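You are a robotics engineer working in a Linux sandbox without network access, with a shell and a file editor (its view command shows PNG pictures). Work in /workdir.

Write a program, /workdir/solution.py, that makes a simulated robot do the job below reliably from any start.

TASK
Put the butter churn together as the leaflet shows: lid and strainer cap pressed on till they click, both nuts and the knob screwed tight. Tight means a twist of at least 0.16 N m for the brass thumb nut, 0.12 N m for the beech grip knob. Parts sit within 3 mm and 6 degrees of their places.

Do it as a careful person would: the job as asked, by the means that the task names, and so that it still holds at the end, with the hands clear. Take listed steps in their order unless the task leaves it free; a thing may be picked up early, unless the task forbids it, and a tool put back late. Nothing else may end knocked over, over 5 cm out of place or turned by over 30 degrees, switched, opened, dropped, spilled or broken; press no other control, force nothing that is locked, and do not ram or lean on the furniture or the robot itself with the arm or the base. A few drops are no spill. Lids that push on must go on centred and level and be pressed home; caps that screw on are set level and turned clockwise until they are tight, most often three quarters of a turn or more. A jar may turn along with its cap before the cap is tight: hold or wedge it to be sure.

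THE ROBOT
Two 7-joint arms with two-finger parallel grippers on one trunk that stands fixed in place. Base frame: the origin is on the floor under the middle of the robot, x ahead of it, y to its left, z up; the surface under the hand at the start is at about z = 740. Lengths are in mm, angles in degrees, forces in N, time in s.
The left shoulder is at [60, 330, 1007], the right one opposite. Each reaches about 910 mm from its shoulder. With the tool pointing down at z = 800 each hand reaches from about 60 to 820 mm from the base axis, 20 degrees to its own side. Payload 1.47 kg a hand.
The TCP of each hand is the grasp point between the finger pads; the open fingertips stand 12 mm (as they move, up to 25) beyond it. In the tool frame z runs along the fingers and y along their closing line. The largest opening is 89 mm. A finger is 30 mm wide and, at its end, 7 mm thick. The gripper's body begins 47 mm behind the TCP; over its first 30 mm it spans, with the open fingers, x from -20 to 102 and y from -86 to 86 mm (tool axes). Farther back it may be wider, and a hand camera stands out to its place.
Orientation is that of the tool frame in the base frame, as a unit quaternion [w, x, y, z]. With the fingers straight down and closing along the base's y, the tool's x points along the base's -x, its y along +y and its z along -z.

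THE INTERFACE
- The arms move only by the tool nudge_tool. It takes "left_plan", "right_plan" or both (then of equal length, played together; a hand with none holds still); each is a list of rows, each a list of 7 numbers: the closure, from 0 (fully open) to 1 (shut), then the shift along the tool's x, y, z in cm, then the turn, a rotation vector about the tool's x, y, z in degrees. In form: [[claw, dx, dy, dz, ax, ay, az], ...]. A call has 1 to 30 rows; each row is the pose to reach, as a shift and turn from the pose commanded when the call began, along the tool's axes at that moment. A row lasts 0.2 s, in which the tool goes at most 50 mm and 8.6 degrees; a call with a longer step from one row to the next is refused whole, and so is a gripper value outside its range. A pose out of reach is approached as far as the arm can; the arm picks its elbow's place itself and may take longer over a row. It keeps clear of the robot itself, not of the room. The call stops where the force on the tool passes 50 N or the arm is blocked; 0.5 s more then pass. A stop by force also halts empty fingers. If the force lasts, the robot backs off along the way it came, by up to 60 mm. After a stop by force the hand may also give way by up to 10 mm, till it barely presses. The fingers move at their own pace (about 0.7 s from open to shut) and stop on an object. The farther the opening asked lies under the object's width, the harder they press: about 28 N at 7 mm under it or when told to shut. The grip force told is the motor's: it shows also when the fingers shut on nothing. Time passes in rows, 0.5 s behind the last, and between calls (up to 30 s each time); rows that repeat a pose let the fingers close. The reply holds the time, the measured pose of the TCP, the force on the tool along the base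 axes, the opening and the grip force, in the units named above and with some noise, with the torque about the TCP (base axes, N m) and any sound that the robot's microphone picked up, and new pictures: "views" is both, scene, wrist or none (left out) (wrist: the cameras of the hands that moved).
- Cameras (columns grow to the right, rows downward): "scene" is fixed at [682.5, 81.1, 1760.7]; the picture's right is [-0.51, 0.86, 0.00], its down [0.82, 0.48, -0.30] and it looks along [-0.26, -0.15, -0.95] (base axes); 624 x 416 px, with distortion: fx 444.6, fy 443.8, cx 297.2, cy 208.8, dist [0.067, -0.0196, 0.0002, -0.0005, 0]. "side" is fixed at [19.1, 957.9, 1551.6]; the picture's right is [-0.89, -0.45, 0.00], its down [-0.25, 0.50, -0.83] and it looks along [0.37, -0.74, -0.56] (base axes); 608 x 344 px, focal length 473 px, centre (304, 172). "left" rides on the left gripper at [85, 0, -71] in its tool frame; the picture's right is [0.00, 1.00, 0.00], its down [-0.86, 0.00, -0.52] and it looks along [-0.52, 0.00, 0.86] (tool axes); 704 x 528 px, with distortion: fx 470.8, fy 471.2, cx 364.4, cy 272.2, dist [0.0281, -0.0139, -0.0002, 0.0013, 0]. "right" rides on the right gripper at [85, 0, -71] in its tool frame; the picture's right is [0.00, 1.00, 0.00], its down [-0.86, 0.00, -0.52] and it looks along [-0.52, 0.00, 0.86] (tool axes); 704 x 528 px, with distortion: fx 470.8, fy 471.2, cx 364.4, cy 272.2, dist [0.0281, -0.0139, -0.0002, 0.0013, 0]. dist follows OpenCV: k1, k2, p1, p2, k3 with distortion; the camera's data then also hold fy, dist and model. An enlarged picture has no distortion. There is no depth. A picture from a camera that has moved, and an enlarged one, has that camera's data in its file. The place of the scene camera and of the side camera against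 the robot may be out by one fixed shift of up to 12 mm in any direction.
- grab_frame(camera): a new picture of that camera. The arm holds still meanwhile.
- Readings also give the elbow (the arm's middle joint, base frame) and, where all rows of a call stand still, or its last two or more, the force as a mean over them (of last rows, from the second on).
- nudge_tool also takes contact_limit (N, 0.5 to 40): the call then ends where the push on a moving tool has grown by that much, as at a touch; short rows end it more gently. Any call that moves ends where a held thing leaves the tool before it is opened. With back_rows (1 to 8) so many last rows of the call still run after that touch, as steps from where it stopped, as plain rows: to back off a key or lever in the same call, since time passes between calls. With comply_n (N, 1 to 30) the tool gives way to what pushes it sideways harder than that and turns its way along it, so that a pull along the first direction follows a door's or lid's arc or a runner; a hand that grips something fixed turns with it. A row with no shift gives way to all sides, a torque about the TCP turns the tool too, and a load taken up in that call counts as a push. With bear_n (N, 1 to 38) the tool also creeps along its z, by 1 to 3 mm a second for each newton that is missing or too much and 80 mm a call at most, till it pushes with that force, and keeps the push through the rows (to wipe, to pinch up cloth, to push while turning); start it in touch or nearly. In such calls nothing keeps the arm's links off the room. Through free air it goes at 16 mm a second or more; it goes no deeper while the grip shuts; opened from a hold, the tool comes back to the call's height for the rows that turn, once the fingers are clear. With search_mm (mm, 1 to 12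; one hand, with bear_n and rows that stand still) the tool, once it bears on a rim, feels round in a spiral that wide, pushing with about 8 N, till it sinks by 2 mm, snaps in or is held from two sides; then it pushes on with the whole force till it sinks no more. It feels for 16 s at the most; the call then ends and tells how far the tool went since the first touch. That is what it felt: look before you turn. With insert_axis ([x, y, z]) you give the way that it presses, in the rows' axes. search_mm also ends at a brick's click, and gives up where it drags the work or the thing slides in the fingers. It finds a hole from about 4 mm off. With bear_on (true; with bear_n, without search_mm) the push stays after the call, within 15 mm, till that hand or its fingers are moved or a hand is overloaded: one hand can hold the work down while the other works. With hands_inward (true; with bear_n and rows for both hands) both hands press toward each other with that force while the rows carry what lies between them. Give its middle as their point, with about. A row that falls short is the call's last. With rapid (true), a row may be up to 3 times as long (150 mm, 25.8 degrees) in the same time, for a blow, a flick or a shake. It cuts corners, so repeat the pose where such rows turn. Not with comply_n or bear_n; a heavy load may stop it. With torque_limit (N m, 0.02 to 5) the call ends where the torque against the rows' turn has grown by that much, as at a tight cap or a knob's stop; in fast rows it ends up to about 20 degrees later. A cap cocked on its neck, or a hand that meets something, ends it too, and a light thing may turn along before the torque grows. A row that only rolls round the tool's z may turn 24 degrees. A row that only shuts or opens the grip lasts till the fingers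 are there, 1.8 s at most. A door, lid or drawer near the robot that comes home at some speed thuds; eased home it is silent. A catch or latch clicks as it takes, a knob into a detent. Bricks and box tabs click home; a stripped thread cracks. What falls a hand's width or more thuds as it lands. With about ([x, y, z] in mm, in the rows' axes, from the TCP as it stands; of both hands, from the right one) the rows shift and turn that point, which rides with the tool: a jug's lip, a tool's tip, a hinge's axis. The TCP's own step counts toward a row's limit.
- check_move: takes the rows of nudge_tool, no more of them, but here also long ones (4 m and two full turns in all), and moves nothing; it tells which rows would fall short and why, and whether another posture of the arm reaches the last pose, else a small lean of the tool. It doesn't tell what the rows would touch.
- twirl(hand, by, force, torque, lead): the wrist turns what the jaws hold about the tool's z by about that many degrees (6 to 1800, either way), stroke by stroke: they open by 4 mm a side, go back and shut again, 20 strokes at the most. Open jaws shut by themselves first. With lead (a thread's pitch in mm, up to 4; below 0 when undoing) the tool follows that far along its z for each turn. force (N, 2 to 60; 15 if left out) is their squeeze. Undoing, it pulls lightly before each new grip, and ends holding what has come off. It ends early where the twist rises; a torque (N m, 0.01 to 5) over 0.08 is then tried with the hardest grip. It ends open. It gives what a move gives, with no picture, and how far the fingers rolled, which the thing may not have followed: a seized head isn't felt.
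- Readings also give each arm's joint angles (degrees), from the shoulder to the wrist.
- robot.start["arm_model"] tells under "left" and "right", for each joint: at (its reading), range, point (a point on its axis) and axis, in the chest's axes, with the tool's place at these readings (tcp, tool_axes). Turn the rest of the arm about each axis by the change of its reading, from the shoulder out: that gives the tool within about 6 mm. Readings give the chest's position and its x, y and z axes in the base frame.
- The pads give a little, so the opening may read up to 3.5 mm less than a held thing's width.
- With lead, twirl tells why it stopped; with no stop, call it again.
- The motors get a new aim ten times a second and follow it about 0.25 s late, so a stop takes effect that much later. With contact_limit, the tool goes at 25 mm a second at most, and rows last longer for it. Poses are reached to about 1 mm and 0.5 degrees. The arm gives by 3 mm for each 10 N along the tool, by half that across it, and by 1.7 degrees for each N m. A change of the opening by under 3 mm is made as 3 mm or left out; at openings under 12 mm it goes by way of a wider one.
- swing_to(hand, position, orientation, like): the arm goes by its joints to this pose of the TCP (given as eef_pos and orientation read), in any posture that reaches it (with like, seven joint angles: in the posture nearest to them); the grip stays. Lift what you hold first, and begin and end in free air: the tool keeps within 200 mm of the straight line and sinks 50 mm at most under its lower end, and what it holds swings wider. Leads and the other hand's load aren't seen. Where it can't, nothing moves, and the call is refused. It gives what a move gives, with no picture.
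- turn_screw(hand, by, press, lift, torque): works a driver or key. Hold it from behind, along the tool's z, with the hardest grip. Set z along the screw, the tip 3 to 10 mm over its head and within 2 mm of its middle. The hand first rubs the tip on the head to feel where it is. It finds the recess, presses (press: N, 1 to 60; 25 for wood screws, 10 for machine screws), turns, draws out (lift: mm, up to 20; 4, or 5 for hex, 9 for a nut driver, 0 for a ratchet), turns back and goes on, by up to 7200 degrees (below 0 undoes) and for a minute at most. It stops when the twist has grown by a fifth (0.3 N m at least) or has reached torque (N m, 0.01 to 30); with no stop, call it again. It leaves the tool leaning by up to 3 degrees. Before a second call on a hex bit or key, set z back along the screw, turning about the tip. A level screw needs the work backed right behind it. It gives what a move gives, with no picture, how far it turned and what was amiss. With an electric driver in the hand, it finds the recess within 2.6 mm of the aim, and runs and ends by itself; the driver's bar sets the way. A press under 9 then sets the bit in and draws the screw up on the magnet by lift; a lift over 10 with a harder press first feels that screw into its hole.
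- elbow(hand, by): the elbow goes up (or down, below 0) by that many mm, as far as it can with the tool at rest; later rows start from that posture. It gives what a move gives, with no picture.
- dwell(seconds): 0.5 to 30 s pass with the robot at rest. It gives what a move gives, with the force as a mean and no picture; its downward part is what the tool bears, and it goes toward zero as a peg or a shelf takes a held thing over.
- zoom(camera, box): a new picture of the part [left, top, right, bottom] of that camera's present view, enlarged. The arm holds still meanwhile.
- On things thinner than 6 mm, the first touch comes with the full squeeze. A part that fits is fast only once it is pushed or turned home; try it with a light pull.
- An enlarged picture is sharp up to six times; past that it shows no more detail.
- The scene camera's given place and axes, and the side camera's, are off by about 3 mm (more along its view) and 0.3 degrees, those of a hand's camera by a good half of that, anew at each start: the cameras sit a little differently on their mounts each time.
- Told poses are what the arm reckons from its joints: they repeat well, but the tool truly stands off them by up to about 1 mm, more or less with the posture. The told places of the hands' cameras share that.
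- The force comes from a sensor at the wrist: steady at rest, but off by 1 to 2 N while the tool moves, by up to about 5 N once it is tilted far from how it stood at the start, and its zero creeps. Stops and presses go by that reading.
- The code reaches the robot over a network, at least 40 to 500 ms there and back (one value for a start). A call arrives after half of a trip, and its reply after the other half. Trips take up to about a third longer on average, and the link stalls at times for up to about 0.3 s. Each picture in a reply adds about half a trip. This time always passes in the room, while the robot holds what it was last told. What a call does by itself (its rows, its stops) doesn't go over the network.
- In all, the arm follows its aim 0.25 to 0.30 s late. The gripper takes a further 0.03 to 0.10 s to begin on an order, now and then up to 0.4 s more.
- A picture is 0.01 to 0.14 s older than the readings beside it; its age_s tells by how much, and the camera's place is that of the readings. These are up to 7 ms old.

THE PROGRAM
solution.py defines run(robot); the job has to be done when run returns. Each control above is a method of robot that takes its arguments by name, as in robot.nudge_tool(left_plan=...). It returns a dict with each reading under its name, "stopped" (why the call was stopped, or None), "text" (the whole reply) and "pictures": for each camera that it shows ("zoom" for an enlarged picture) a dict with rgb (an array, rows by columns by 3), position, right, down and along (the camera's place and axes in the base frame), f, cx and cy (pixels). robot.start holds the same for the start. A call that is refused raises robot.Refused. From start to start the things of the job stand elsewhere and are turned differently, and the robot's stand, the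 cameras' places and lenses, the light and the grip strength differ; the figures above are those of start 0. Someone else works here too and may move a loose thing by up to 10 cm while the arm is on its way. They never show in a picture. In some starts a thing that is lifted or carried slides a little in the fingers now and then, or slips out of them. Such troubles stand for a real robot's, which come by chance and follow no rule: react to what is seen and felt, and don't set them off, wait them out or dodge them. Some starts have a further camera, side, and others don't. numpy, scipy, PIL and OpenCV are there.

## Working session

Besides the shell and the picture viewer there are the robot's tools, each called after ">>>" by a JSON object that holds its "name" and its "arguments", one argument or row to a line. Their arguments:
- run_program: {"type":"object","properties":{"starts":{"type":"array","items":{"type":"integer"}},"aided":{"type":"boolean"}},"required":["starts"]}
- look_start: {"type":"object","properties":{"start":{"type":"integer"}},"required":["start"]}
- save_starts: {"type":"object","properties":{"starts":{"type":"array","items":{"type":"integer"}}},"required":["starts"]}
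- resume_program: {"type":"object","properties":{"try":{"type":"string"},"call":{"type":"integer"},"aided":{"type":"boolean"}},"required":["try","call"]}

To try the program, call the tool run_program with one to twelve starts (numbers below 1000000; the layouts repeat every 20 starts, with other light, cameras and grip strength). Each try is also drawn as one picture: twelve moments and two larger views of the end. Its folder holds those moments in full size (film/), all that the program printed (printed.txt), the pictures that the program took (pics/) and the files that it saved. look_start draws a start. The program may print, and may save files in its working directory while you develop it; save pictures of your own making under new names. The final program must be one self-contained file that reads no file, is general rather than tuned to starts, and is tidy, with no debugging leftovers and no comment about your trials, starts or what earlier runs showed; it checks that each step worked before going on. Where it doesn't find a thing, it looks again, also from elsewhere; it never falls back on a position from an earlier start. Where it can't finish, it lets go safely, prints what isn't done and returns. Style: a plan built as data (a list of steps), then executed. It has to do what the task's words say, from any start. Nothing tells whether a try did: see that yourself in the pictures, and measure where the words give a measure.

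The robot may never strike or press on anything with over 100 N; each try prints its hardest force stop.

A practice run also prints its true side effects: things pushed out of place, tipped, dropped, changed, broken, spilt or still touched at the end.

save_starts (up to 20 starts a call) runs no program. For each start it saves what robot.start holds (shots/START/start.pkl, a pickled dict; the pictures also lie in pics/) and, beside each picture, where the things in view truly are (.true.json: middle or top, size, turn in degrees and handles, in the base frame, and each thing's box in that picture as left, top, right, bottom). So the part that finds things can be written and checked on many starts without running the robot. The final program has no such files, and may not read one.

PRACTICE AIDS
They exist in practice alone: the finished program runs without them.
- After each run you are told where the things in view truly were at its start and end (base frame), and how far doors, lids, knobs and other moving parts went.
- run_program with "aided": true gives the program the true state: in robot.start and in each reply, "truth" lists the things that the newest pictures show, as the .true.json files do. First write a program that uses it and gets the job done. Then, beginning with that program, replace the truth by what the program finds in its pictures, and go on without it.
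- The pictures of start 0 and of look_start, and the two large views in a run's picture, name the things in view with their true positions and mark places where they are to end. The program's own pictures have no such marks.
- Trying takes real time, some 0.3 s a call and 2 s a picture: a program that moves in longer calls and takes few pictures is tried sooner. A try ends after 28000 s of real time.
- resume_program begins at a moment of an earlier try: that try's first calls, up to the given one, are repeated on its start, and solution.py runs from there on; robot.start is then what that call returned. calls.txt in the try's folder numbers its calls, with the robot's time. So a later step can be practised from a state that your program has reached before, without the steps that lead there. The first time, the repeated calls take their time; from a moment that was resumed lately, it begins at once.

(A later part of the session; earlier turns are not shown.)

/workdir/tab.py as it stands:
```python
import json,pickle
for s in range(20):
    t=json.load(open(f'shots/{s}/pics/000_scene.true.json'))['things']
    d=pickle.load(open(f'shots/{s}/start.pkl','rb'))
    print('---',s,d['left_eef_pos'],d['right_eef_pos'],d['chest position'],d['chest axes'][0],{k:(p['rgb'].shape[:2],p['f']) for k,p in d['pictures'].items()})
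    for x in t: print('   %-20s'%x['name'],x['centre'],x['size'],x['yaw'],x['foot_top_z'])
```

View /tmp/all_scene.png

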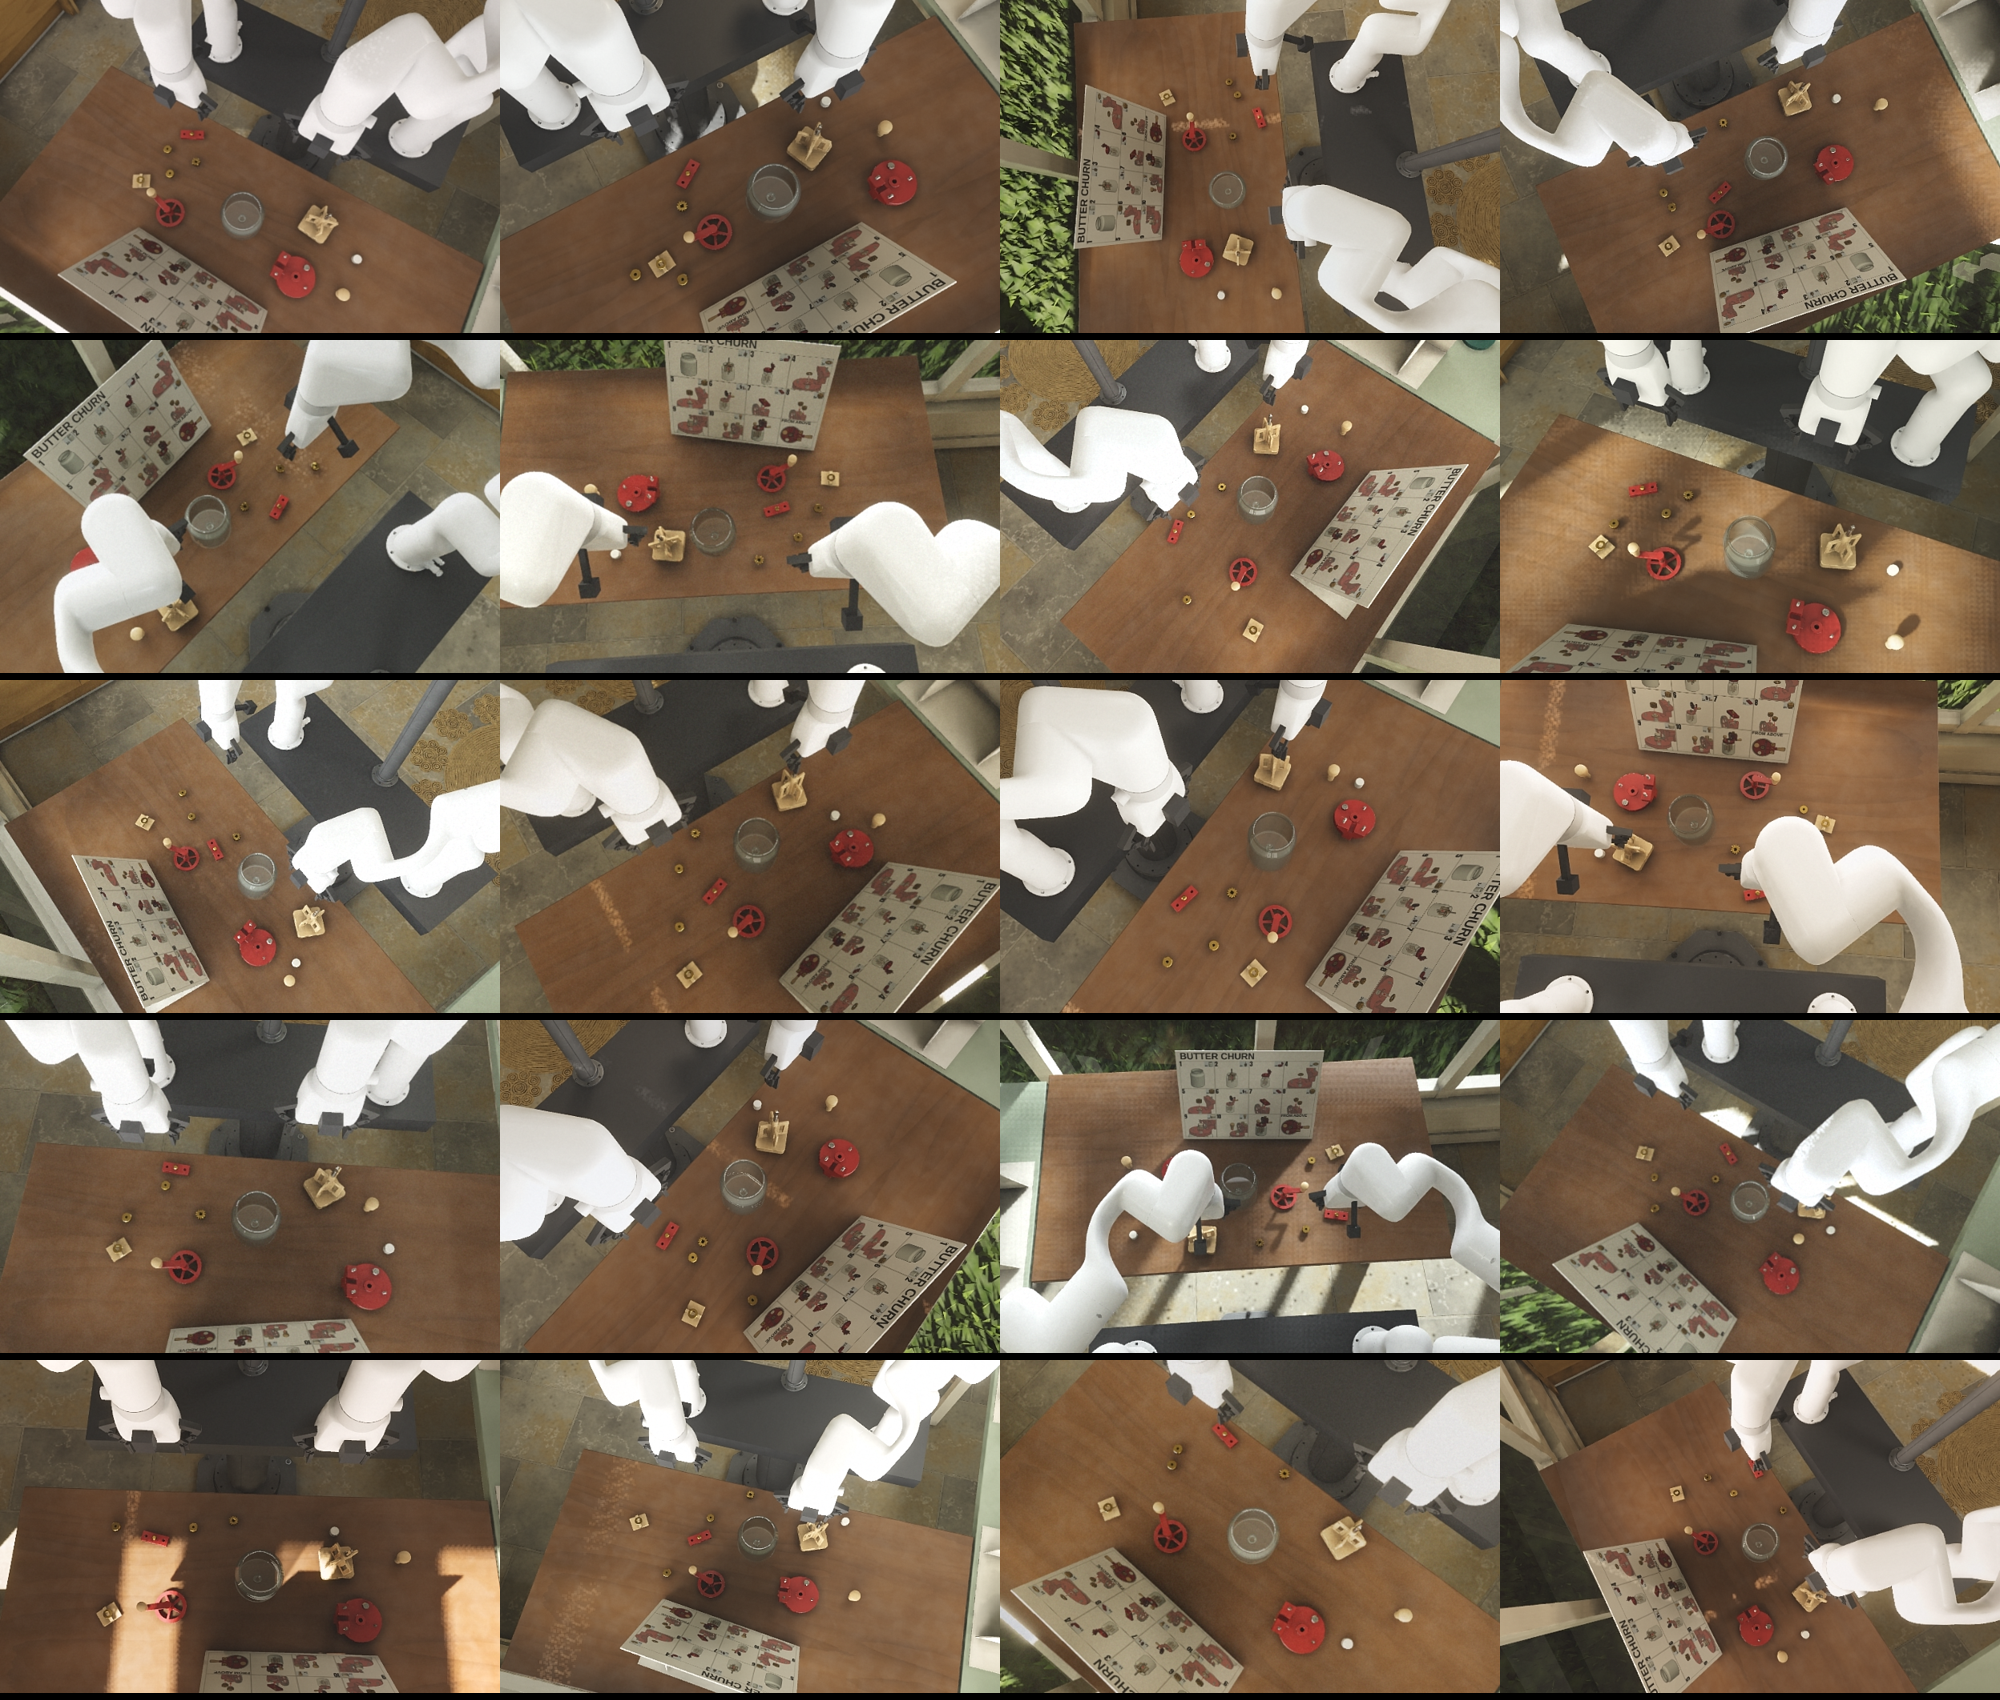

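```bash
cd /workdir; python3 tab.py | grep leaflet; cat > lib0.py <<'E'
import numpy as np, cv2, math
from scipy.spatial.transform import Rotation as Rot
def q2R(q): return Rot.from_quat([q[1],q[2],q[3],q[0]]).as_matrix()
def R2q(R):
    q=Rot.from_matrix(R).as_quat(); return [float(q[3]),float(q[0]),float(q[1]),float(q[2])]
def Rz(a): return Rot.from_euler('z',a,degrees=True).as_matrix()
def Ry(a): return Rot.from_euler('y',a,degrees=True).as_matrix()
def Rx(a): return Rot.from_euler('x',a,degrees=True).as_matrix()
DOWN=np.diag([-1.,1,-1])
CAM=np.array([85.,0,-71]); CAMZ=np.array([-0.5165,0,0.8563])
class H:
    def __init__(s,robot):
        s.r=robot; s.last=robot.start; s.claw={'left':0.,'right':0.}
    def pose(s,h): return np.array(s.last[h+'_eef_pos'],float), q2R(s.last[h+'_orientation'])
    def move(s,h,p,R=None,claw=None,step=40,astep=8,hold=1,**kw):
        p0,R0=s.pose(h)
        if R is None: R=R0
        if claw is not None: s.claw[h]=claw
        d=R0.T@(np.array(p,float)-p0); rv=Rot.from_matrix(R0.T@R).as_rotvec(degrees=True)
        n=max(1,int(math.ceil(max(np.linalg.norm(d)/step,np.linalg.norm(rv)/astep))))
        if n+hold>30:
            f=0.5
            s.move(h,p0+R0@d*f,R0@Rot.from_rotvec(rv*f,degrees=True).as_matrix(),step=step,astep=astep,hold=0)
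            return s.move(h,p,R,step=step,astep=astep,hold=hold,**kw)
        rows=[[s.claw[h]]+list(d*min(k,n)/n/10)+list(rv*min(k,n)/n) for k in range(1,n+hold+1)]
        rows=[[float(x) for x in r] for r in rows]
        s.last=s.r.nudge_tool(**{h+'_plan':rows},**kw)
        if s.last['stopped']: print('STOP',s.last['stopped'])
        return s.last
    def look(s,h,target,R,dist,**kw):
        p=np.array(target,float)-R@(CAM+CAMZ*dist)
        return s.move(h,p,R,**kw)
E
cat lib0.py > solution.py; cat >> solution.py <<'E'
def run(robot):
    h=H(robot)
    print([ (t['name'],t['centre'],t['yaw']) for t in robot.start['truth']['things']] if isinstance(robot.start.get('truth'),dict) else robot.start.get('truth'))
    R=Ry(-25)@DOWN
    r=h.look('right',[765,-37,873],R,400,views='wrist')
    print(r['text'])
    print(r.keys())
    W,Hh=704,528
    for i in range(3):
        for j in range(3):
            x0=70+j*190;y0=60+i*130
            r=robot.zoom(camera='right',box=[x0,y0,x0+220,y0+165])
    print(r['text'])
    print({k:(v.shape if hasattr(v,'shape') and k=='rgb' else v) for k,v in r['pictures']['zoom'].items()})
E
```

```text
   leaflet              [765.0, -37.0, 873.0] [420.0, 193.0, 265.0] -91.0 [740.0, 1005.0]
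   leaflet              [826.0, 97.0, 873.0] [420.0, 193.0, 265.0] -78.0 [740.0, 1005.0]
```

>>> {"name": "run_program", "arguments": {
  "starts": [1],
  "aided": true
}}

```text
start 1: the program ran to its end; ended at 5 s after 10 calls; force stops 0; side effects: none; picture: runs/002_start1/film.png
truly, at the start (base frame, mm): glass churn jar middle [523.0, 17.0, 811.0], turned -96.0 degrees; beech dasher middle [462.0, 158.0, 828.0], turned -48.0 degrees; brass washer middle [533.0, -271.0, 755.0], turned -84.0 degrees; brass pinion middle [439.0, -171.0, 748.0], turned -114.0 degrees; crank wheel middle [526.0, -146.0, 795.0], turned -94.0 degrees; red bearing bar middle [376.0, -124.0, 749.0], turned 33.0 degrees; red churn lid middle [628.0, 283.0, 786.0], turned -89.0 degrees; brass thumb nut middle [586.0, -245.0, 748.0], turned -108.0 degrees; brass thumb nut middle [526.0, -330.0, 748.0], turned -101.0 degrees; white strainer cap middle [378.0, 260.0, 748.0], turned -63.0 degrees; beech grip knob middle [510.0, 333.0, 768.0], turned -97.0 degrees; dasher block middle [462.0, 158.0, 753.0], turned -68.0 degrees; washer rest middle [533.0, -271.0, 747.0], turned -84.0 degrees; leaflet middle [765.0, -37.0, 873.0], turned -91.0 degrees
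truly, at the end (base frame, mm): glass churn jar middle [523.0, 17.0, 811.0], turned -96.0 degrees; beech dasher middle [462.0, 158.0, 828.0], turned -48.0 degrees; brass washer middle [533.0, -271.0, 755.0], turned -84.0 degrees; brass pinion middle [439.0, -171.0, 748.0], turned -114.0 degrees; crank wheel middle [526.0, -146.0, 795.0], turned -94.0 degrees; red bearing bar middle [376.0, -124.0, 749.0], turned 33.0 degrees; red churn lid middle [628.0, 283.0, 786.0], turned -89.0 degrees; brass thumb nut middle [586.0, -245.0, 748.0], turned -108.0 degrees; brass thumb nut middle [526.0, -330.0, 748.0], turned -101.0 degrees; white strainer cap middle [378.0, 260.0, 748.0], turned -63.0 degrees; beech grip knob middle [510.0, 333.0, 768.0], turned -97.0 degrees; dasher block middle [462.0, 158.0, 753.0], turned -68.0 degrees; leaflet middle [765.0, -37.0, 873.0], turned -91.0 degrees; washer rest middle [533.0, -271.0, 747.0], turned -84.0 degrees
, 17.0], 'yaw': -108.0, 'tilt': 0, 'foot_top_z': [740.0, 757.0]}, {'name': 'brass thumb nut', 'centre': [526.0, -330.0, 748.0], 'size': [23.0, 23.0, 17.0], 'yaw': -101.0, 'tilt': 0, 'foot_top_z': [740.0, 757.0]}, {'name': 'white strainer cap', 'centre': [378.0, 260.0, 748.0], 'size': [23.0, 23.0, 17.0], 'yaw': -63.0, 'tilt': 0, 'foot_top_z': [740.0, 757.0]}, {'name': 'beech grip knob', 'centre': [510.0, 333.0, 768.0], 'size': [30.0, 30.0, 55.0], 'yaw': -97.0, 'tilt': 0, 'foot_top_z': [740.0, 795.0]}, {'name': 'dasher block', 'centre': [462.0, 158.0, 753.0], 'size': [80.0, 80.0, 26.0], 'yaw': -68.0, 'tilt': 0, 'foot_top_z': [740.0, 766.0]}, {'name': 'washer rest', 'centre': [533.0, -271.0, 747.0], 'size': [50.0, 40.0, 14.0], 'yaw': -84.0, 'tilt': 0, 'foot_top_z': [740.0, 754.0]}, {'name': 'leaflet', 'centre': [765.0, -37.0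, 873.0], 'size': [420.0, 193.0, 265.0], 'yaw': -91.0, 'tilt': 0, 'foot_top_z': [740.0, 1005.0]}]
clock: 2.1
left_eef_pos: [441.3, 139.7, 1057.2]
left_orientation: [0.0, -0.001, 1.0, 0.001]
left_ft_force: [-0.1, 0.0, 0.0]
left_wrist_torque: [0.0, -0.02, -0.01]
left_gripper_width: 88.8
left_gripper_force: 0.0
left_joint angles: [62.3, -12.3, -32.1, 113.0, -6.7, 77.6, -147.6]
left_elbow: [75.8, 360.0, 1303.0]
right_eef_pos: [540.1, -37.4, 1067.1]
right_orientation: [0.216, 0.0, 0.976, -0.001]
right_ft_force: [0.2, 0.2, -0.5]
right_wrist_torque: [0.0, -0.03, -0.01]
right_gripper_width: 88.8
right_gripper_force: 0.0
right_joint angles: [56.3, 0.6, -20.2, 107.2, -18.0, 53.0, -135.3]
right_elbow: [104.0, -296.1, 1299.0]
right joints allow a turn about the tool's z of: [310.0, -40.0]
chest position: [0.0, -0.1, 1007.0]
chest axes: [[1.0, 0.0001, 0.0], [-0.0001, 1.0, 0.0], [0.0, 0.0, 1.0]]
dict_keys(['stopped', 'text', 'clock', 'left_eef_pos', 'left_orientation', 'left_ft_force', 'left_wrist_torque', 'left_gripper_width', 'left_gripper_force', 'left_joint angles', 'left_elbow', 'right_eef_pos', 'right_orientation', 'right_ft_force', 'right_wrist_torque', 'right_gripper_width', 'right_gripper_force', 'right_joint angles', 'right_elbow', "right joints allow a turn about the tool's z of", 'chest position', 'chest axes', 'truth', 'pictures'])
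3.20 times; it has an f, cx and cy of its own
{'position': array([ 433.3,  -37.6, 1095.9]), 'right': array([1.3e-03, 1.0e+00, 6.0e-04]), 'down': array([ 0.5575, -0.0013,  0.8302]), 'along': array([ 8.302e-01, -7.000e-04, -5.575e-01]), 'f': 1506.2, 'cx': -267.1, 'cy': -151.5, 'age_s': 0.019, 'rgb': (525, 704, 3)}
```

```bash
cd /workdir; ls -R runs/002_start1; cat runs/002_start1/calls.txt
```

```text
runs/002_start1:
calls.txt
film
film.png
pics
printed.txt
solution.py

runs/002_start1/film:
00_0s.png
01_0s.png
02_0s.png
03_0s.png
04_0s.png
05_0s.png
06_5s.png
07_5s.png
08_5s.png
09_5s.png
10_5s.png
11_5s.png

runs/002_start1/pics:
000_left.json
000_left.png
000_right.json
000_right.png
000_scene.json
000_scene.png
000_side.json
000_side.png
001_right.json
001_right.png
002_zoom.json
002_zoom.png
003_zoom.json
003_zoom.png
004_zoom.json
004_zoom.png
005_zoom.json
005_zoom.png
006_zoom.json
006_zoom.png
007_zoom.json
007_zoom.png
008_zoom.json
008_zoom.png
009_zoom.json
009_zoom.png
010_zoom.json
010_zoom.png
1 2.1 s nudge_tool
2 2.3 s zoom
3 2.6 s zoom
4 2.8 s zoom
5 3.1 s zoom
6 3.4 s zoom
7 3.6 s zoom
8 3.9 s zoom
9 4.2 s zoom
10 4.5 s zoom
```

View /workdir/runs/002_start1/film.png

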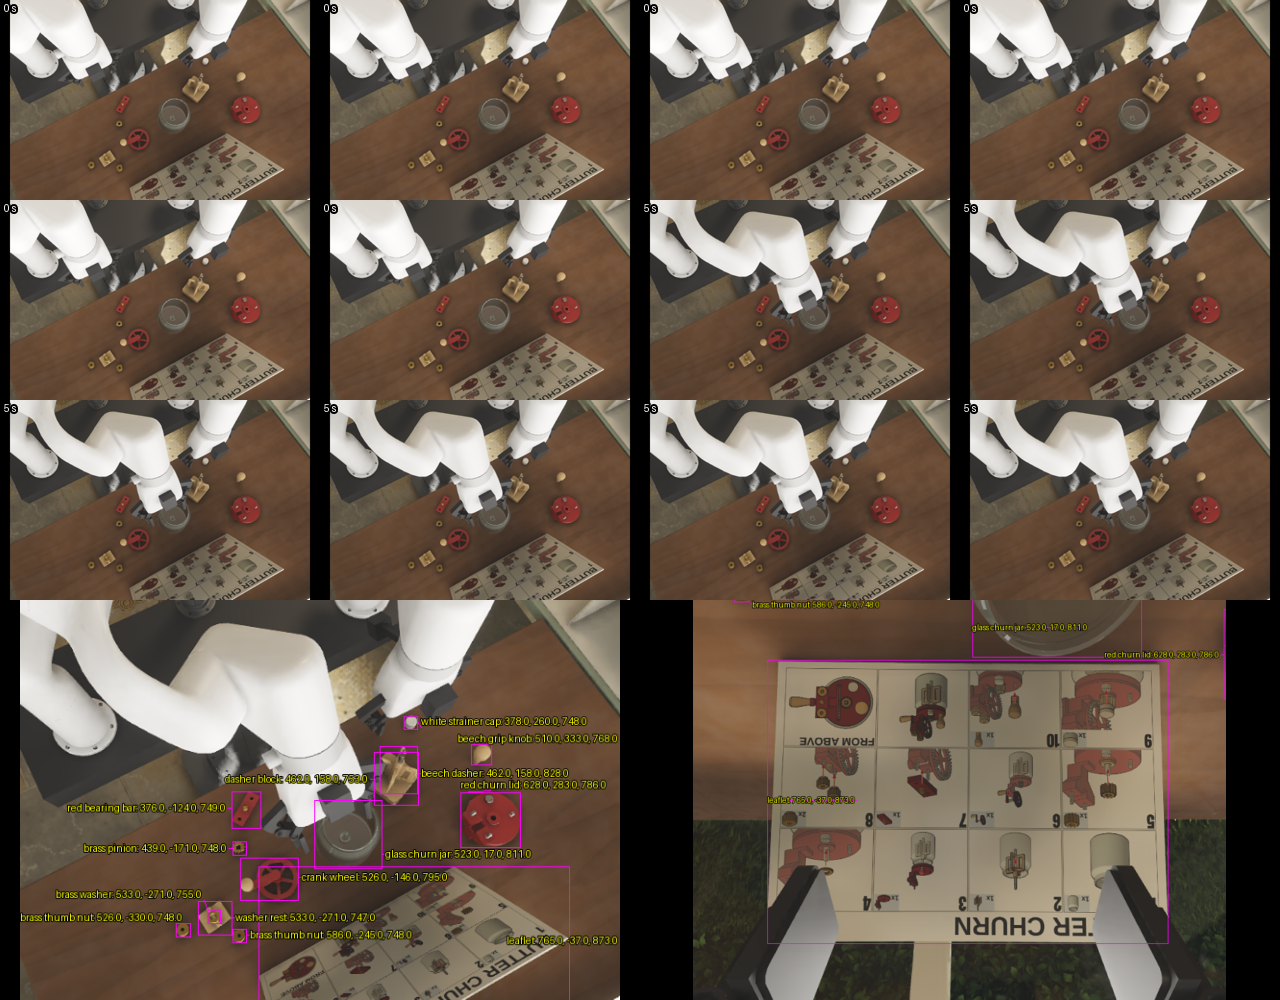

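```bash
cd /workdir; cat lib0.py > solution.py; cat >> solution.py <<'E'
def run(robot):
    h=H(robot)
    R=Ry(-25)@DOWN
    r=h.look('right',[765,-37,873],R,400,views='wrist')
    for row,(ya,yb) in enumerate([(85,200),(190,310)]):
        for j in range(4):
            x0=[112,232,356,480][j]
            robot.zoom(camera='right',box=[x0-6,ya,x0+140,yb])
    r=h.look('right',[765+45,-37,873+75],R,400,views='wrist')
    for j in range(4):
        x0=[112,232,356,480][j]
        robot.zoom(camera='right',box=[x0-6,195,x0+140,315])
E
```

```text
(no output)
```

>>> {"name": "run_program", "arguments": {
  "starts": [1]
}}

```text
start 1: the program ran to its end; ended at 7 s after 14 calls; force stops 0; side effects: none; picture: runs/003_start1/film.png
truly, at the start (base frame, mm): glass churn jar middle [523.0, 17.0, 811.0], turned -96.0 degrees; beech dasher middle [462.0, 158.0, 828.0], turned -48.0 degrees; brass washer middle [533.0, -271.0, 755.0], turned -84.0 degrees; brass pinion middle [439.0, -171.0, 748.0], turned -114.0 degrees; crank wheel middle [526.0, -146.0, 795.0], turned -94.0 degrees; red bearing bar middle [376.0, -124.0, 749.0], turned 33.0 degrees; red churn lid middle [628.0, 283.0, 786.0], turned -89.0 degrees; brass thumb nut middle [586.0, -245.0, 748.0], turned -108.0 degrees; brass thumb nut middle [526.0, -330.0, 748.0], turned -101.0 degrees; white strainer cap middle [378.0, 260.0, 748.0], turned -63.0 degrees; beech grip knob middle [510.0, 333.0, 768.0], turned -97.0 degrees; dasher block middle [462.0, 158.0, 753.0], turned -68.0 degrees; washer rest middle [533.0, -271.0, 747.0], turned -84.0 degrees; leaflet middle [765.0, -37.0, 873.0], turned -91.0 degrees
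truly, at the end (base frame, mm): glass churn jar middle [523.0, 17.0, 811.0], turned -96.0 degrees; beech dasher middle [462.0, 158.0, 828.0], turned -48.0 degrees; brass washer middle [533.0, -271.0, 755.0], turned -84.0 degrees; brass pinion middle [439.0, -171.0, 748.0], turned -114.0 degrees; crank wheel middle [526.0, -146.0, 795.0], turned -94.0 degrees; red bearing bar middle [376.0, -124.0, 749.0], turned 33.0 degrees; red churn lid middle [628.0, 283.0, 786.0], turned -89.0 degrees; brass thumb nut middle [586.0, -245.0, 748.0], turned -108.0 degrees; brass thumb nut middle [526.0, -330.0, 748.0], turned -101.0 degrees; white strainer cap middle [378.0, 260.0, 748.0], turned -63.0 degrees; beech grip knob middle [510.0, 333.0, 768.0], turned -97.0 degrees; dasher block middle [462.0, 158.0, 753.0], turned -68.0 degrees; leaflet middle [765.0, -37.0, 873.0], turned -91.0 degrees
```

```bash
cd /workdir; ls runs/003_start1/pics/*.png; python3 -c "
from PIL import Image, ImageOps
P='runs/003_start1/pics/'
def L(n): return ImageOps.autocontrast(Image.open(P+'%03d_zoom.png'%n).convert('RGB').rotate(180))
for name,ns in (('a',[14,13,12,11]),('b',[9,8,7,6]),('c',[5,4,3,2])):
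    ims=[L(n) for n in ns]; w,h=ims[0].size
    W=Image.new('RGB',(2*w,2*h))
    for k,i in enumerate(ims): W.paste(i,(k%2*w,k//2*h))
    W.save('/tmp/leaf_%s.png'%name); print(W.size)
"
```

```text
runs/003_start1/pics/000_left.png
runs/003_start1/pics/000_right.png
runs/003_start1/pics/000_scene.png
runs/003_start1/pics/000_side.png
runs/003_start1/pics/001_right.png
runs/003_start1/pics/002_zoom.png
runs/003_start1/pics/003_zoom.png
runs/003_start1/pics/004_zoom.png
runs/003_start1/pics/005_zoom.png
runs/003_start1/pics/006_zoom.png
runs/003_start1/pics/007_zoom.png
runs/003_start1/pics/008_zoom.png
runs/003_start1/pics/009_zoom.png
runs/003_start1/pics/010_right.png
runs/003_start1/pics/012_zoom.png
runs/003_start1/pics/013_zoom.png
runs/003_start1/pics/014_zoom.png
runs/003_start1/pics/015_zoom.pngTraceback (most recent call last):
  File "<string>", line 6, in <module>
    ims=[L(n) for n in ns]; w,h=ims[0].size
         ~^^^
  File "<string>", line 4, in L
    def L(n): return ImageOps.autocontrast(Image.open(P+'%03d_zoom.png'%n).convert('RGB').rotate(180))
                                           ~~~~~~~~~~^^^^^^^^^^^^^^^^^^^^^
    fp = builtins.open(filename, "rb")
FileNotFoundError: [Errno 2] No such file or directory: 'runs/003_start1/pics/011_zoom.png'
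```

View /tmp/leaf_a.png

```text
The path /tmp/leaf_a.png does not exist. Please provide a valid path.
```

View /tmp/leaf_b.png

```text
The path /tmp/leaf_b.png does not exist. Please provide a valid path.
```

View /tmp/leaf_c.png

```text
The path /tmp/leaf_c.png does not exist. Please provide a valid path.
```

```bash
cd /workdir; python3 -c "
from PIL import Image, ImageOps
P='runs/003_start1/pics/'
def L(n): return ImageOps.autocontrast(Image.open(P+'%03d_zoom.png'%n).convert('RGB').rotate(180))
for name,ns in (('a',[15,14,13,12]),('b',[9,8,7,6]),('c',[5,4,3,2])):
    ims=[L(n) for n in ns]; w,h=ims[0].size
    W=Image.new('RGB',(2*w,2*h))
    for k,i in enumerate(ims): W.paste(i,(k%2*w,k//2*h))
    W.save('/tmp/leaf_%s.png'%name); print(W.size)
"
```

```text
(1408, 1050)
(1408, 1050)
(1408, 1050)
```

View /tmp/leaf_a.png

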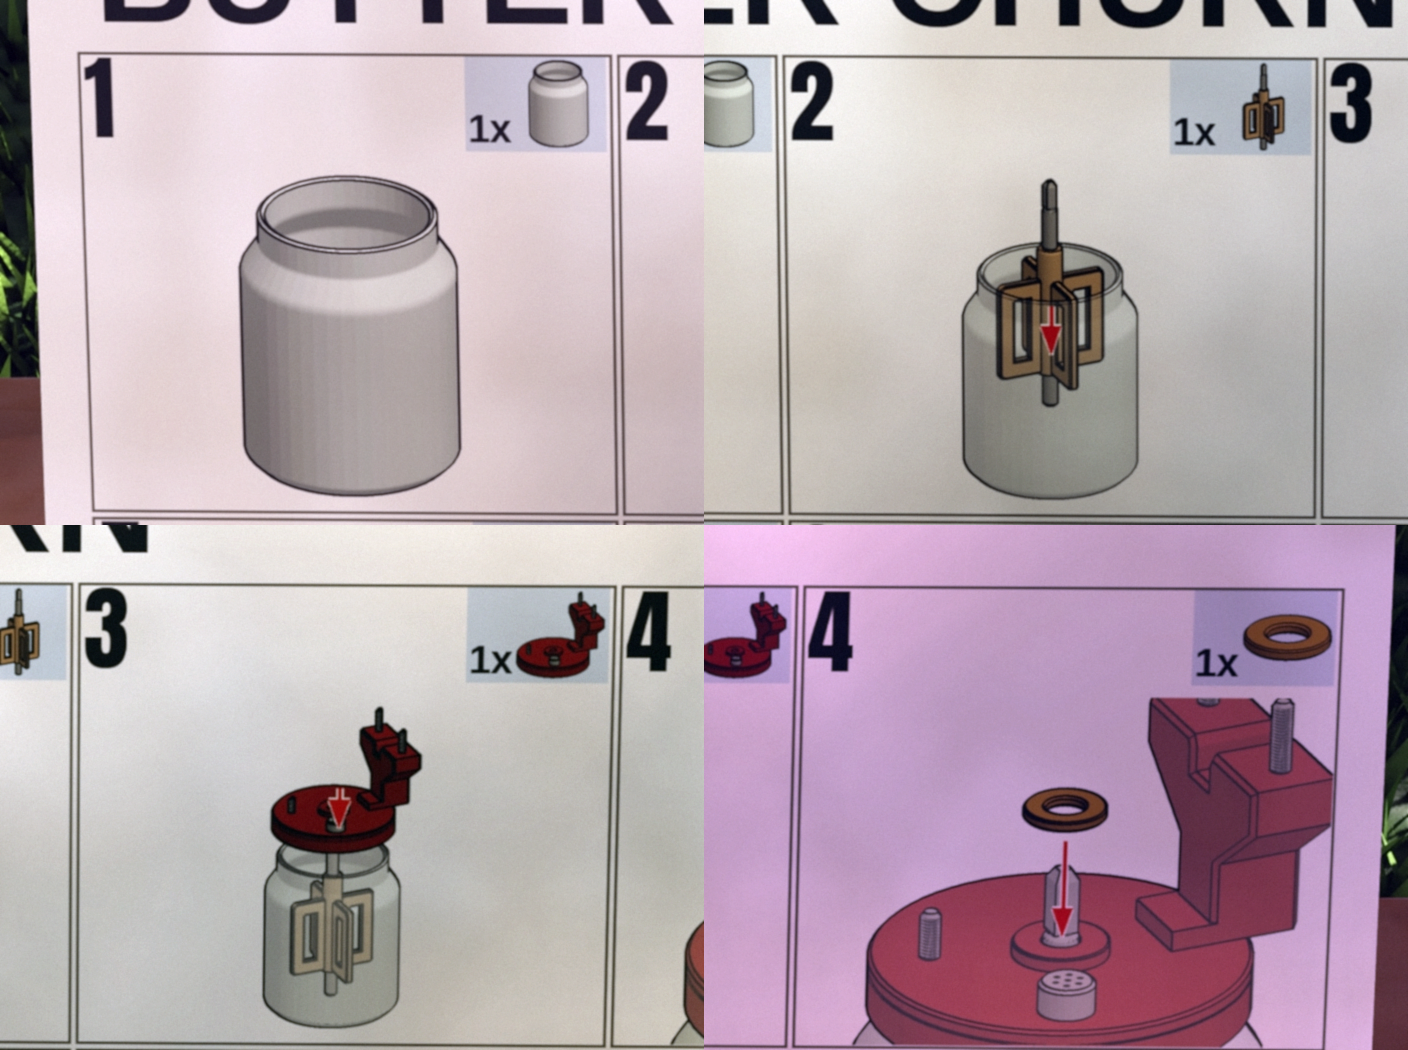

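View /tmp/leaf_b.png

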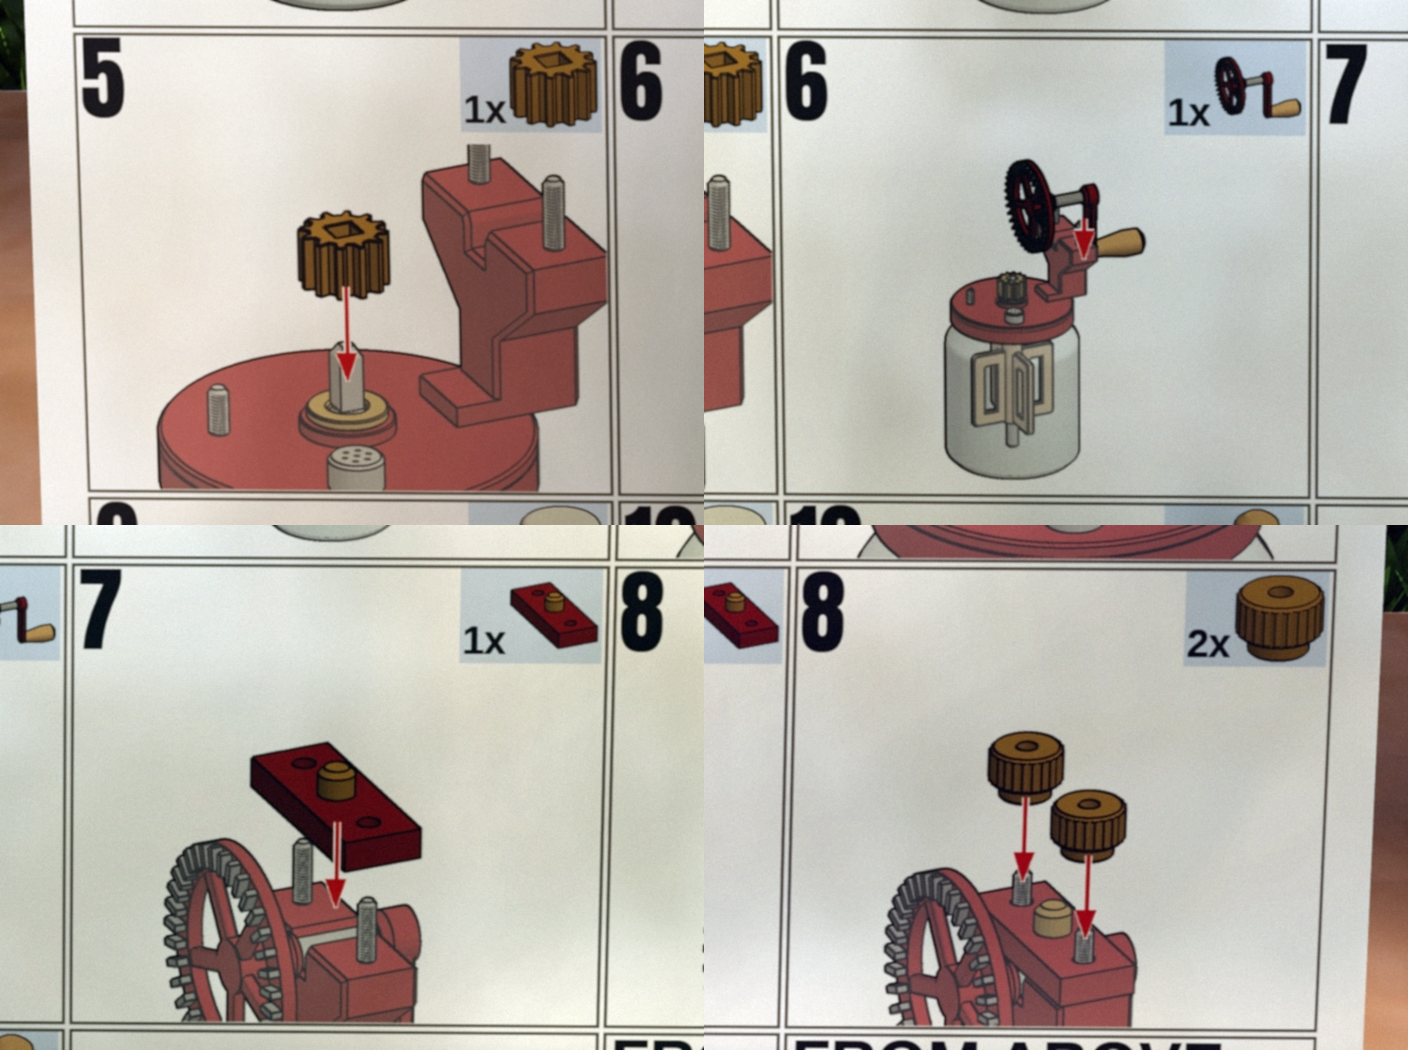

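View /tmp/leaf_c.png

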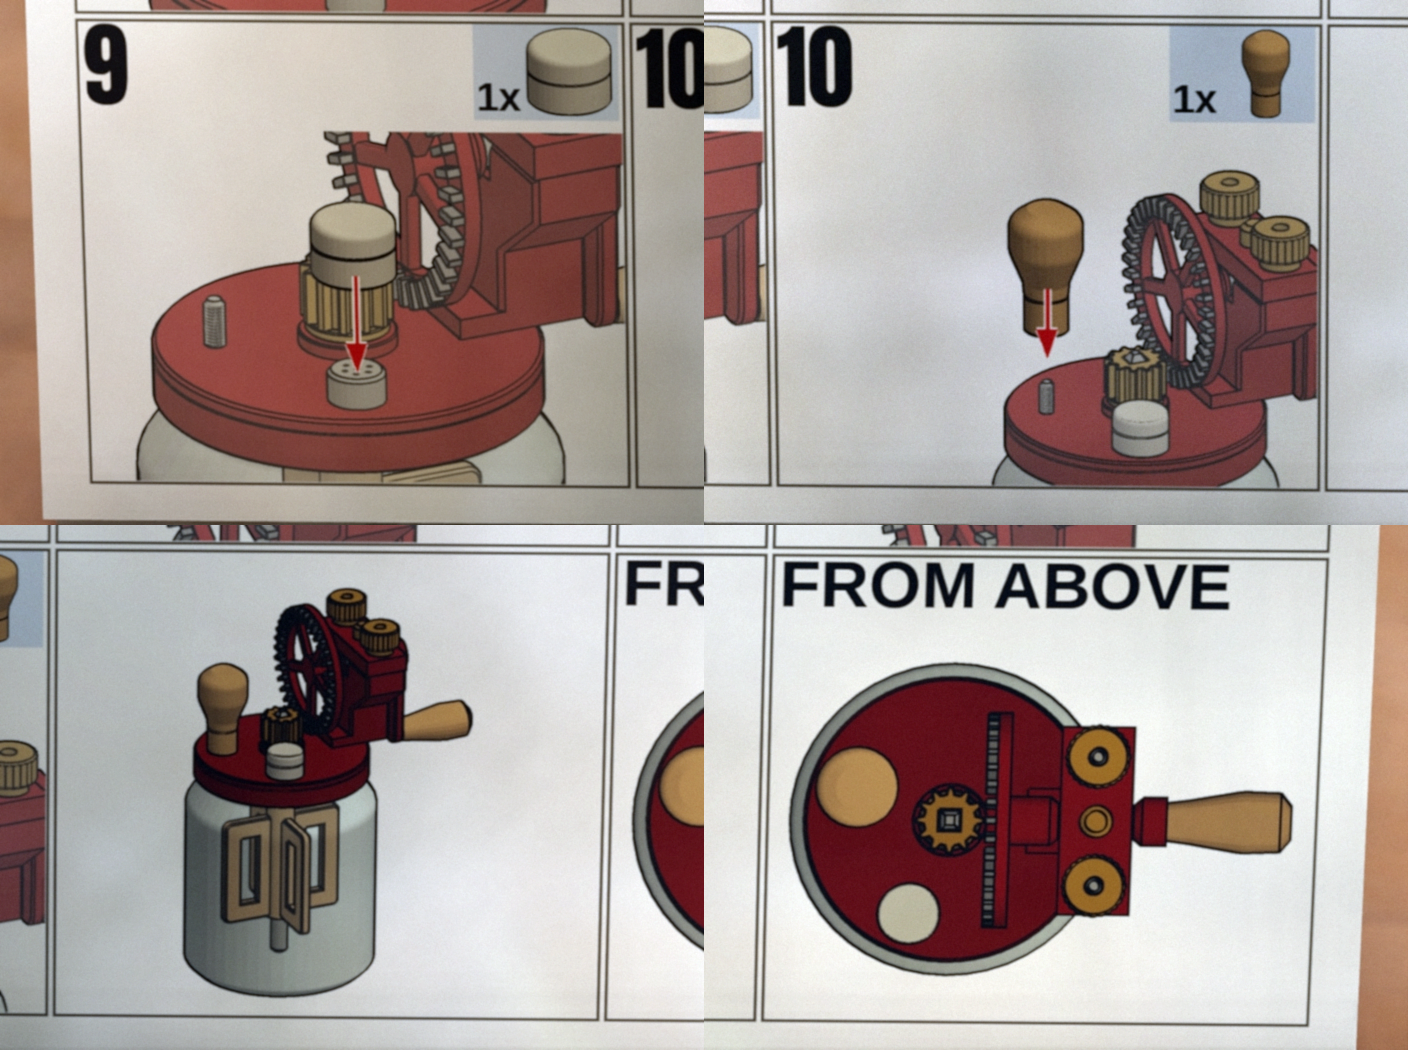

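```bash
cd /workdir; cat >> lib0.py <<'E'
def proj(pic,P):
    d=np.atleast_2d(np.array(P,float))-pic['position']
    x=d@pic['right']; y=d@pic['down']; z=d@pic['along']; x=x/z; y=y/z
    if pic.get('dist') is not None:
        k1,k2,p1,p2,k3=pic['dist']; r2=x*x+y*y; g=1+k1*r2+k2*r2*r2+k3*r2**3
        x,y=x*g+2*p1*x*y+p2*(r2+2*x*x), y*g+p1*(r2+2*y*y)+2*p2*x*y
    return np.stack([pic['cx']+pic['f']*x,pic['cy']+pic.get('fy',pic['f'])*y],1)
def zoom_at(robot,hand,target,half):
    pic=robot.grab_frame(camera=hand)['pictures'][hand]
    u,v=proj(pic,target)[0]; dist=(np.array(target)-pic['position'])@pic['along']
    b=half*pic['f']/dist
    box=[int(max(0,u-b*4/3)),int(max(0,v-b)),int(min(704,u+b*4/3)),int(min(528,v+b))]
    return robot.zoom(camera=hand,box=box)
def things(r):
    t=r['truth']
    if isinstance(t,dict): t=t['things']
    return t
E
cat lib0.py > solution.py; cat >> solution.py <<'E'
def run(robot):
    h=H(robot)
    T={t['name']:np.array(t['centre']) for t in things(robot.start)}
    def shot(hand,name,yaw,pitch,dist,half,dz=0):
        R=Rz(yaw)@Ry(pitch)@DOWN
        tg=T[name]+[0,0,dz]
        p=tg-R@(CAM+CAMZ*dist)
        p0,_=h.pose(hand)
        top=max(1000,p[2])
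        h.move(hand,[p0[0],p0[1],max(top,p0[2])]); h.move(hand,[p[0],p[1],top],R); h.move(hand,p,R,hold=3)
        print(name,yaw,pitch,p,h.pose(hand)[0])
        zoom_at(robot,hand,tg,half)
    h.move('left',[400,350,1100])
    for yaw,pitch in ((0,31),(0,-10),(60,-10),(90,-20)):
        shot('right','crank wheel',yaw,pitch,260,75)
    for n in ('brass washer','brass pinion','red bearing bar','brass thumb nut'):
        shot('right',n,0,31,200,35)
        shot('right',n,30,-15,220,35)
    shot('right','glass churn jar',0,31,330,75)
    shot('right','glass churn jar',60,-20,300,90)
    h.move('right',[400,-300,1100],DOWN)
    for yaw,pitch in ((0,31),(0,-10),(-60,-15),(-100,-20)):
        shot('left','red churn lid',yaw,pitch,260,75)
    for yaw,pitch in ((0,31),(-60,-20)):
        shot('left','beech dasher',yaw,pitch,300,100)
        shot('left','beech dasher',yaw,pitch,220,30,dz=60)
    for n in ('white strainer cap','beech grip knob'):
        shot('left',n,0,31,200,35)
        shot('left',n,-60,-15,220,40)
E
```

```text
(no output)
```

>>> {"name": "run_program", "arguments": {
  "starts": [0],
  "aided": true
}}

```text
start 0: the program ran to its end; ended at 153 s after 132 calls; force stops 0; side effects: none; picture: runs/004_start0/film.png
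truly, at the start (base frame, mm): glass churn jar middle [532.0, 14.0, 811.0], turned -103.0 degrees; beech dasher middle [439.0, 204.0, 828.0], turned -76.0 degrees; brass washer middle [582.0, -298.0, 755.0], turned -59.0 degrees; brass pinion middle [453.0, -189.0, 748.0], turned -87.0 degrees; crank wheel middle [615.0, -184.0, 795.0], turned -106.0 degrees; red bearing bar middle [382.0, -248.0, 749.0], turned 28.0 degrees; red churn lid middle [594.0, 211.0, 786.0], turned -90.0 degrees; brass thumb nut middle [522.0, -236.0, 748.0], turned -106.0 degrees; brass thumb nut middle [462.0, -284.0, 748.0], turned -97.0 degrees; white strainer cap middle [469.0, 339.0, 748.0], turned -98.0 degrees; beech grip knob middle [574.0, 337.0, 768.0], turned -126.0 degrees; washer rest middle [582.0, -298.0, 747.0], turned -59.0 degrees; dasher block middle [439.0, 204.0, 753.0], turned -96.0 degrees
truly, at the end (base frame, mm): glass churn jar middle [532.0, 14.0, 811.0], turned -103.0 degrees; beech dasher middle [439.0, 204.0, 828.0], turned -76.0 degrees; brass washer middle [582.0, -298.0, 755.0], turned -59.0 degrees; brass pinion middle [453.0, -189.0, 748.0], turned -87.0 degrees; crank wheel middle [615.0, -184.0, 795.0], turned -106.0 degrees; red bearing bar middle [382.0, -248.0, 749.0], turned 28.0 degrees; red churn lid middle [594.0, 211.0, 786.0], turned -90.0 degrees; brass thumb nut middle [522.0, -236.0, 748.0], turned -106.0 degrees; brass thumb nut middle [462.0, -284.0, 748.0], turned -97.0 degrees; white strainer cap middle [469.0, 339.0, 748.0], turned -98.0 degrees; beech grip knob middle [574.0, 337.0, 768.0], turned -126.0 degrees; dasher block middle [439.0, 204.0, 753.0], turned -96.0 degrees; washer rest middle [582.0, -298.0, 747.0], turned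 -59.0 degrees; leaflet middle [475.0, 756.0, 873.0], turned -180.0 degrees
crank wheel 0 31 [ 650.84956735 -184.          950.36536186] [ 605.3 -188.2 1008.2]
crank wheel 0 -10 [ 540.12716349 -184.          935.77515937] [ 539.9 -184.   935.4]
crank wheel 60 -10 [ 577.56358174 -248.84177847  935.77515937] [ 572.5 -239.5  998.4]
crank wheel 90 -20 [ 615.         -282.18069977  920.63493677] [ 572.4 -239.8  999.5]
brass washer 0 31 [ 617.95155579 -298.          850.36479034] [ 618.2 -298.2  850.9]
brass washer 30 -15 [ 531.73918613 -327.01809442  860.97617978] [ 531.4 -326.9  861.1]
brass pinion 0 31 [ 488.95155579 -189.          843.36479034] [ 488.2 -188.1  843.1]
brass pinion 30 -15 [ 402.73918613 -218.01809442  853.97617978] [ 401.3 -217.8  854.1]
red bearing bar 0 31 [ 417.95155579 -248.          844.36479034] [ 417.  -248.   843.6]
red bearing bar 30 -15 [ 331.73918613 -277.01809442  854.97617978] [ 330.6 -277.   855.4]
brass thumb nut 0 31 [ 497.95155579 -284.          843.36479034] [ 497.9 -284.   843. ]
brass thumb nut 30 -15 [ 411.73918613 -313.01809442  853.97617978] [ 411.6 -312.6  854.3]
glass churn jar 0 31 [ 567.73058084   14.         1036.36602863] [ 537.8  -54.2 1036.4]
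glass churn jar 60 -20 [467.34518837 -97.9854187  961.75515225] [467.7 -98.  961.3]
red churn lid 0 31 [629.84956735 211.         941.36536186] [ 603.3  226.1 1002.4]
red churn lid 0 -10 [519.12716349 211.         926.77515937] [518.6 211.  926.5]
red churn lid -60 -15 [550.57135683 286.22061647 919.71386971] [545.9 275.5 998.2]
red churn lid -100 -20 [611.0488996  307.68911433 911.63493677] [545.9 275.6 999.6]
beech dasher 0 31 [ 474.78157506  204.         1023.36574287] [ 475.   203.9 1022.4]
beech dasher 0 31 [ 474.91755964  204.         1003.36498084] [ 475.9  204.4 1003.6]
beech dasher -60 -20 [374.34518837 315.9854187  978.75515225] [ 373.4  314.4 1000.7]
beech dasher -60 -20 [405.47411186 262.06854163 988.51472128] [404.7 262.2 989.3]
white strainer cap 0 31 [504.95155579 339.         843.36479034] [504.7 339.3 843.4]
white strainer cap -60 -15 [439.98190558 389.26081387 853.97617978] [446.2 380.6 999.1]
beech grip knob 0 31 [609.95155579 337.         863.36479034] [610.2 337.3 862.6]
beech grip knob -60 -15 [544.98190558 387.26081387 873.97617978] [569.1 369.1 985.8]
```

>>> {"name": "look_start", "arguments": {
  "start": 2
}}

```text
clock: 0.0
left_eef_pos: [371.8, 123.2, 1124.7]
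left_orientation: [0.001, 0.0, 1.0, 0.001]
left_ft_force: [0.2, -0.1, 0.0]
left_wrist_torque: [0.01, 0.04, 0.01]
left_gripper_width: 88.8
left_gripper_force: 0.0
left_joint angles: [52.8, -19.9, -15.0, 110.2, -5.2, 89.0, -141.4]
left_elbow: [39.0, 380.0, 1300.0]
right_eef_pos: [401.6, -228.6, 1094.8]
right_orientation: [0.0, -0.001, 1.0, 0.0]
right_ft_force: [0.0, 0.0, 0.0]
right_wrist_torque: [-0.01, 0.01, 0.0]
right_gripper_width: 88.8
right_gripper_force: 0.1
right_joint angles: [77.9, -36.5, -42.9, 117.5, -23.8, 90.9, -139.3]
right_elbow: [65.0, -478.0, 1264.9]
chest position: [0.0, 0.1, 1007.0]
chest axes: [[1.0, 0.0004, 0.0], [-0.0004, 1.0, 0.0], [0.0, 0.0, 1.0]]
pictures: runs/005_start2/pics/000_scene.png, runs/005_start2/pics/000_right.png, runs/005_start2/pics/000_left.png, runs/005_start2/pics/000_side.png
```

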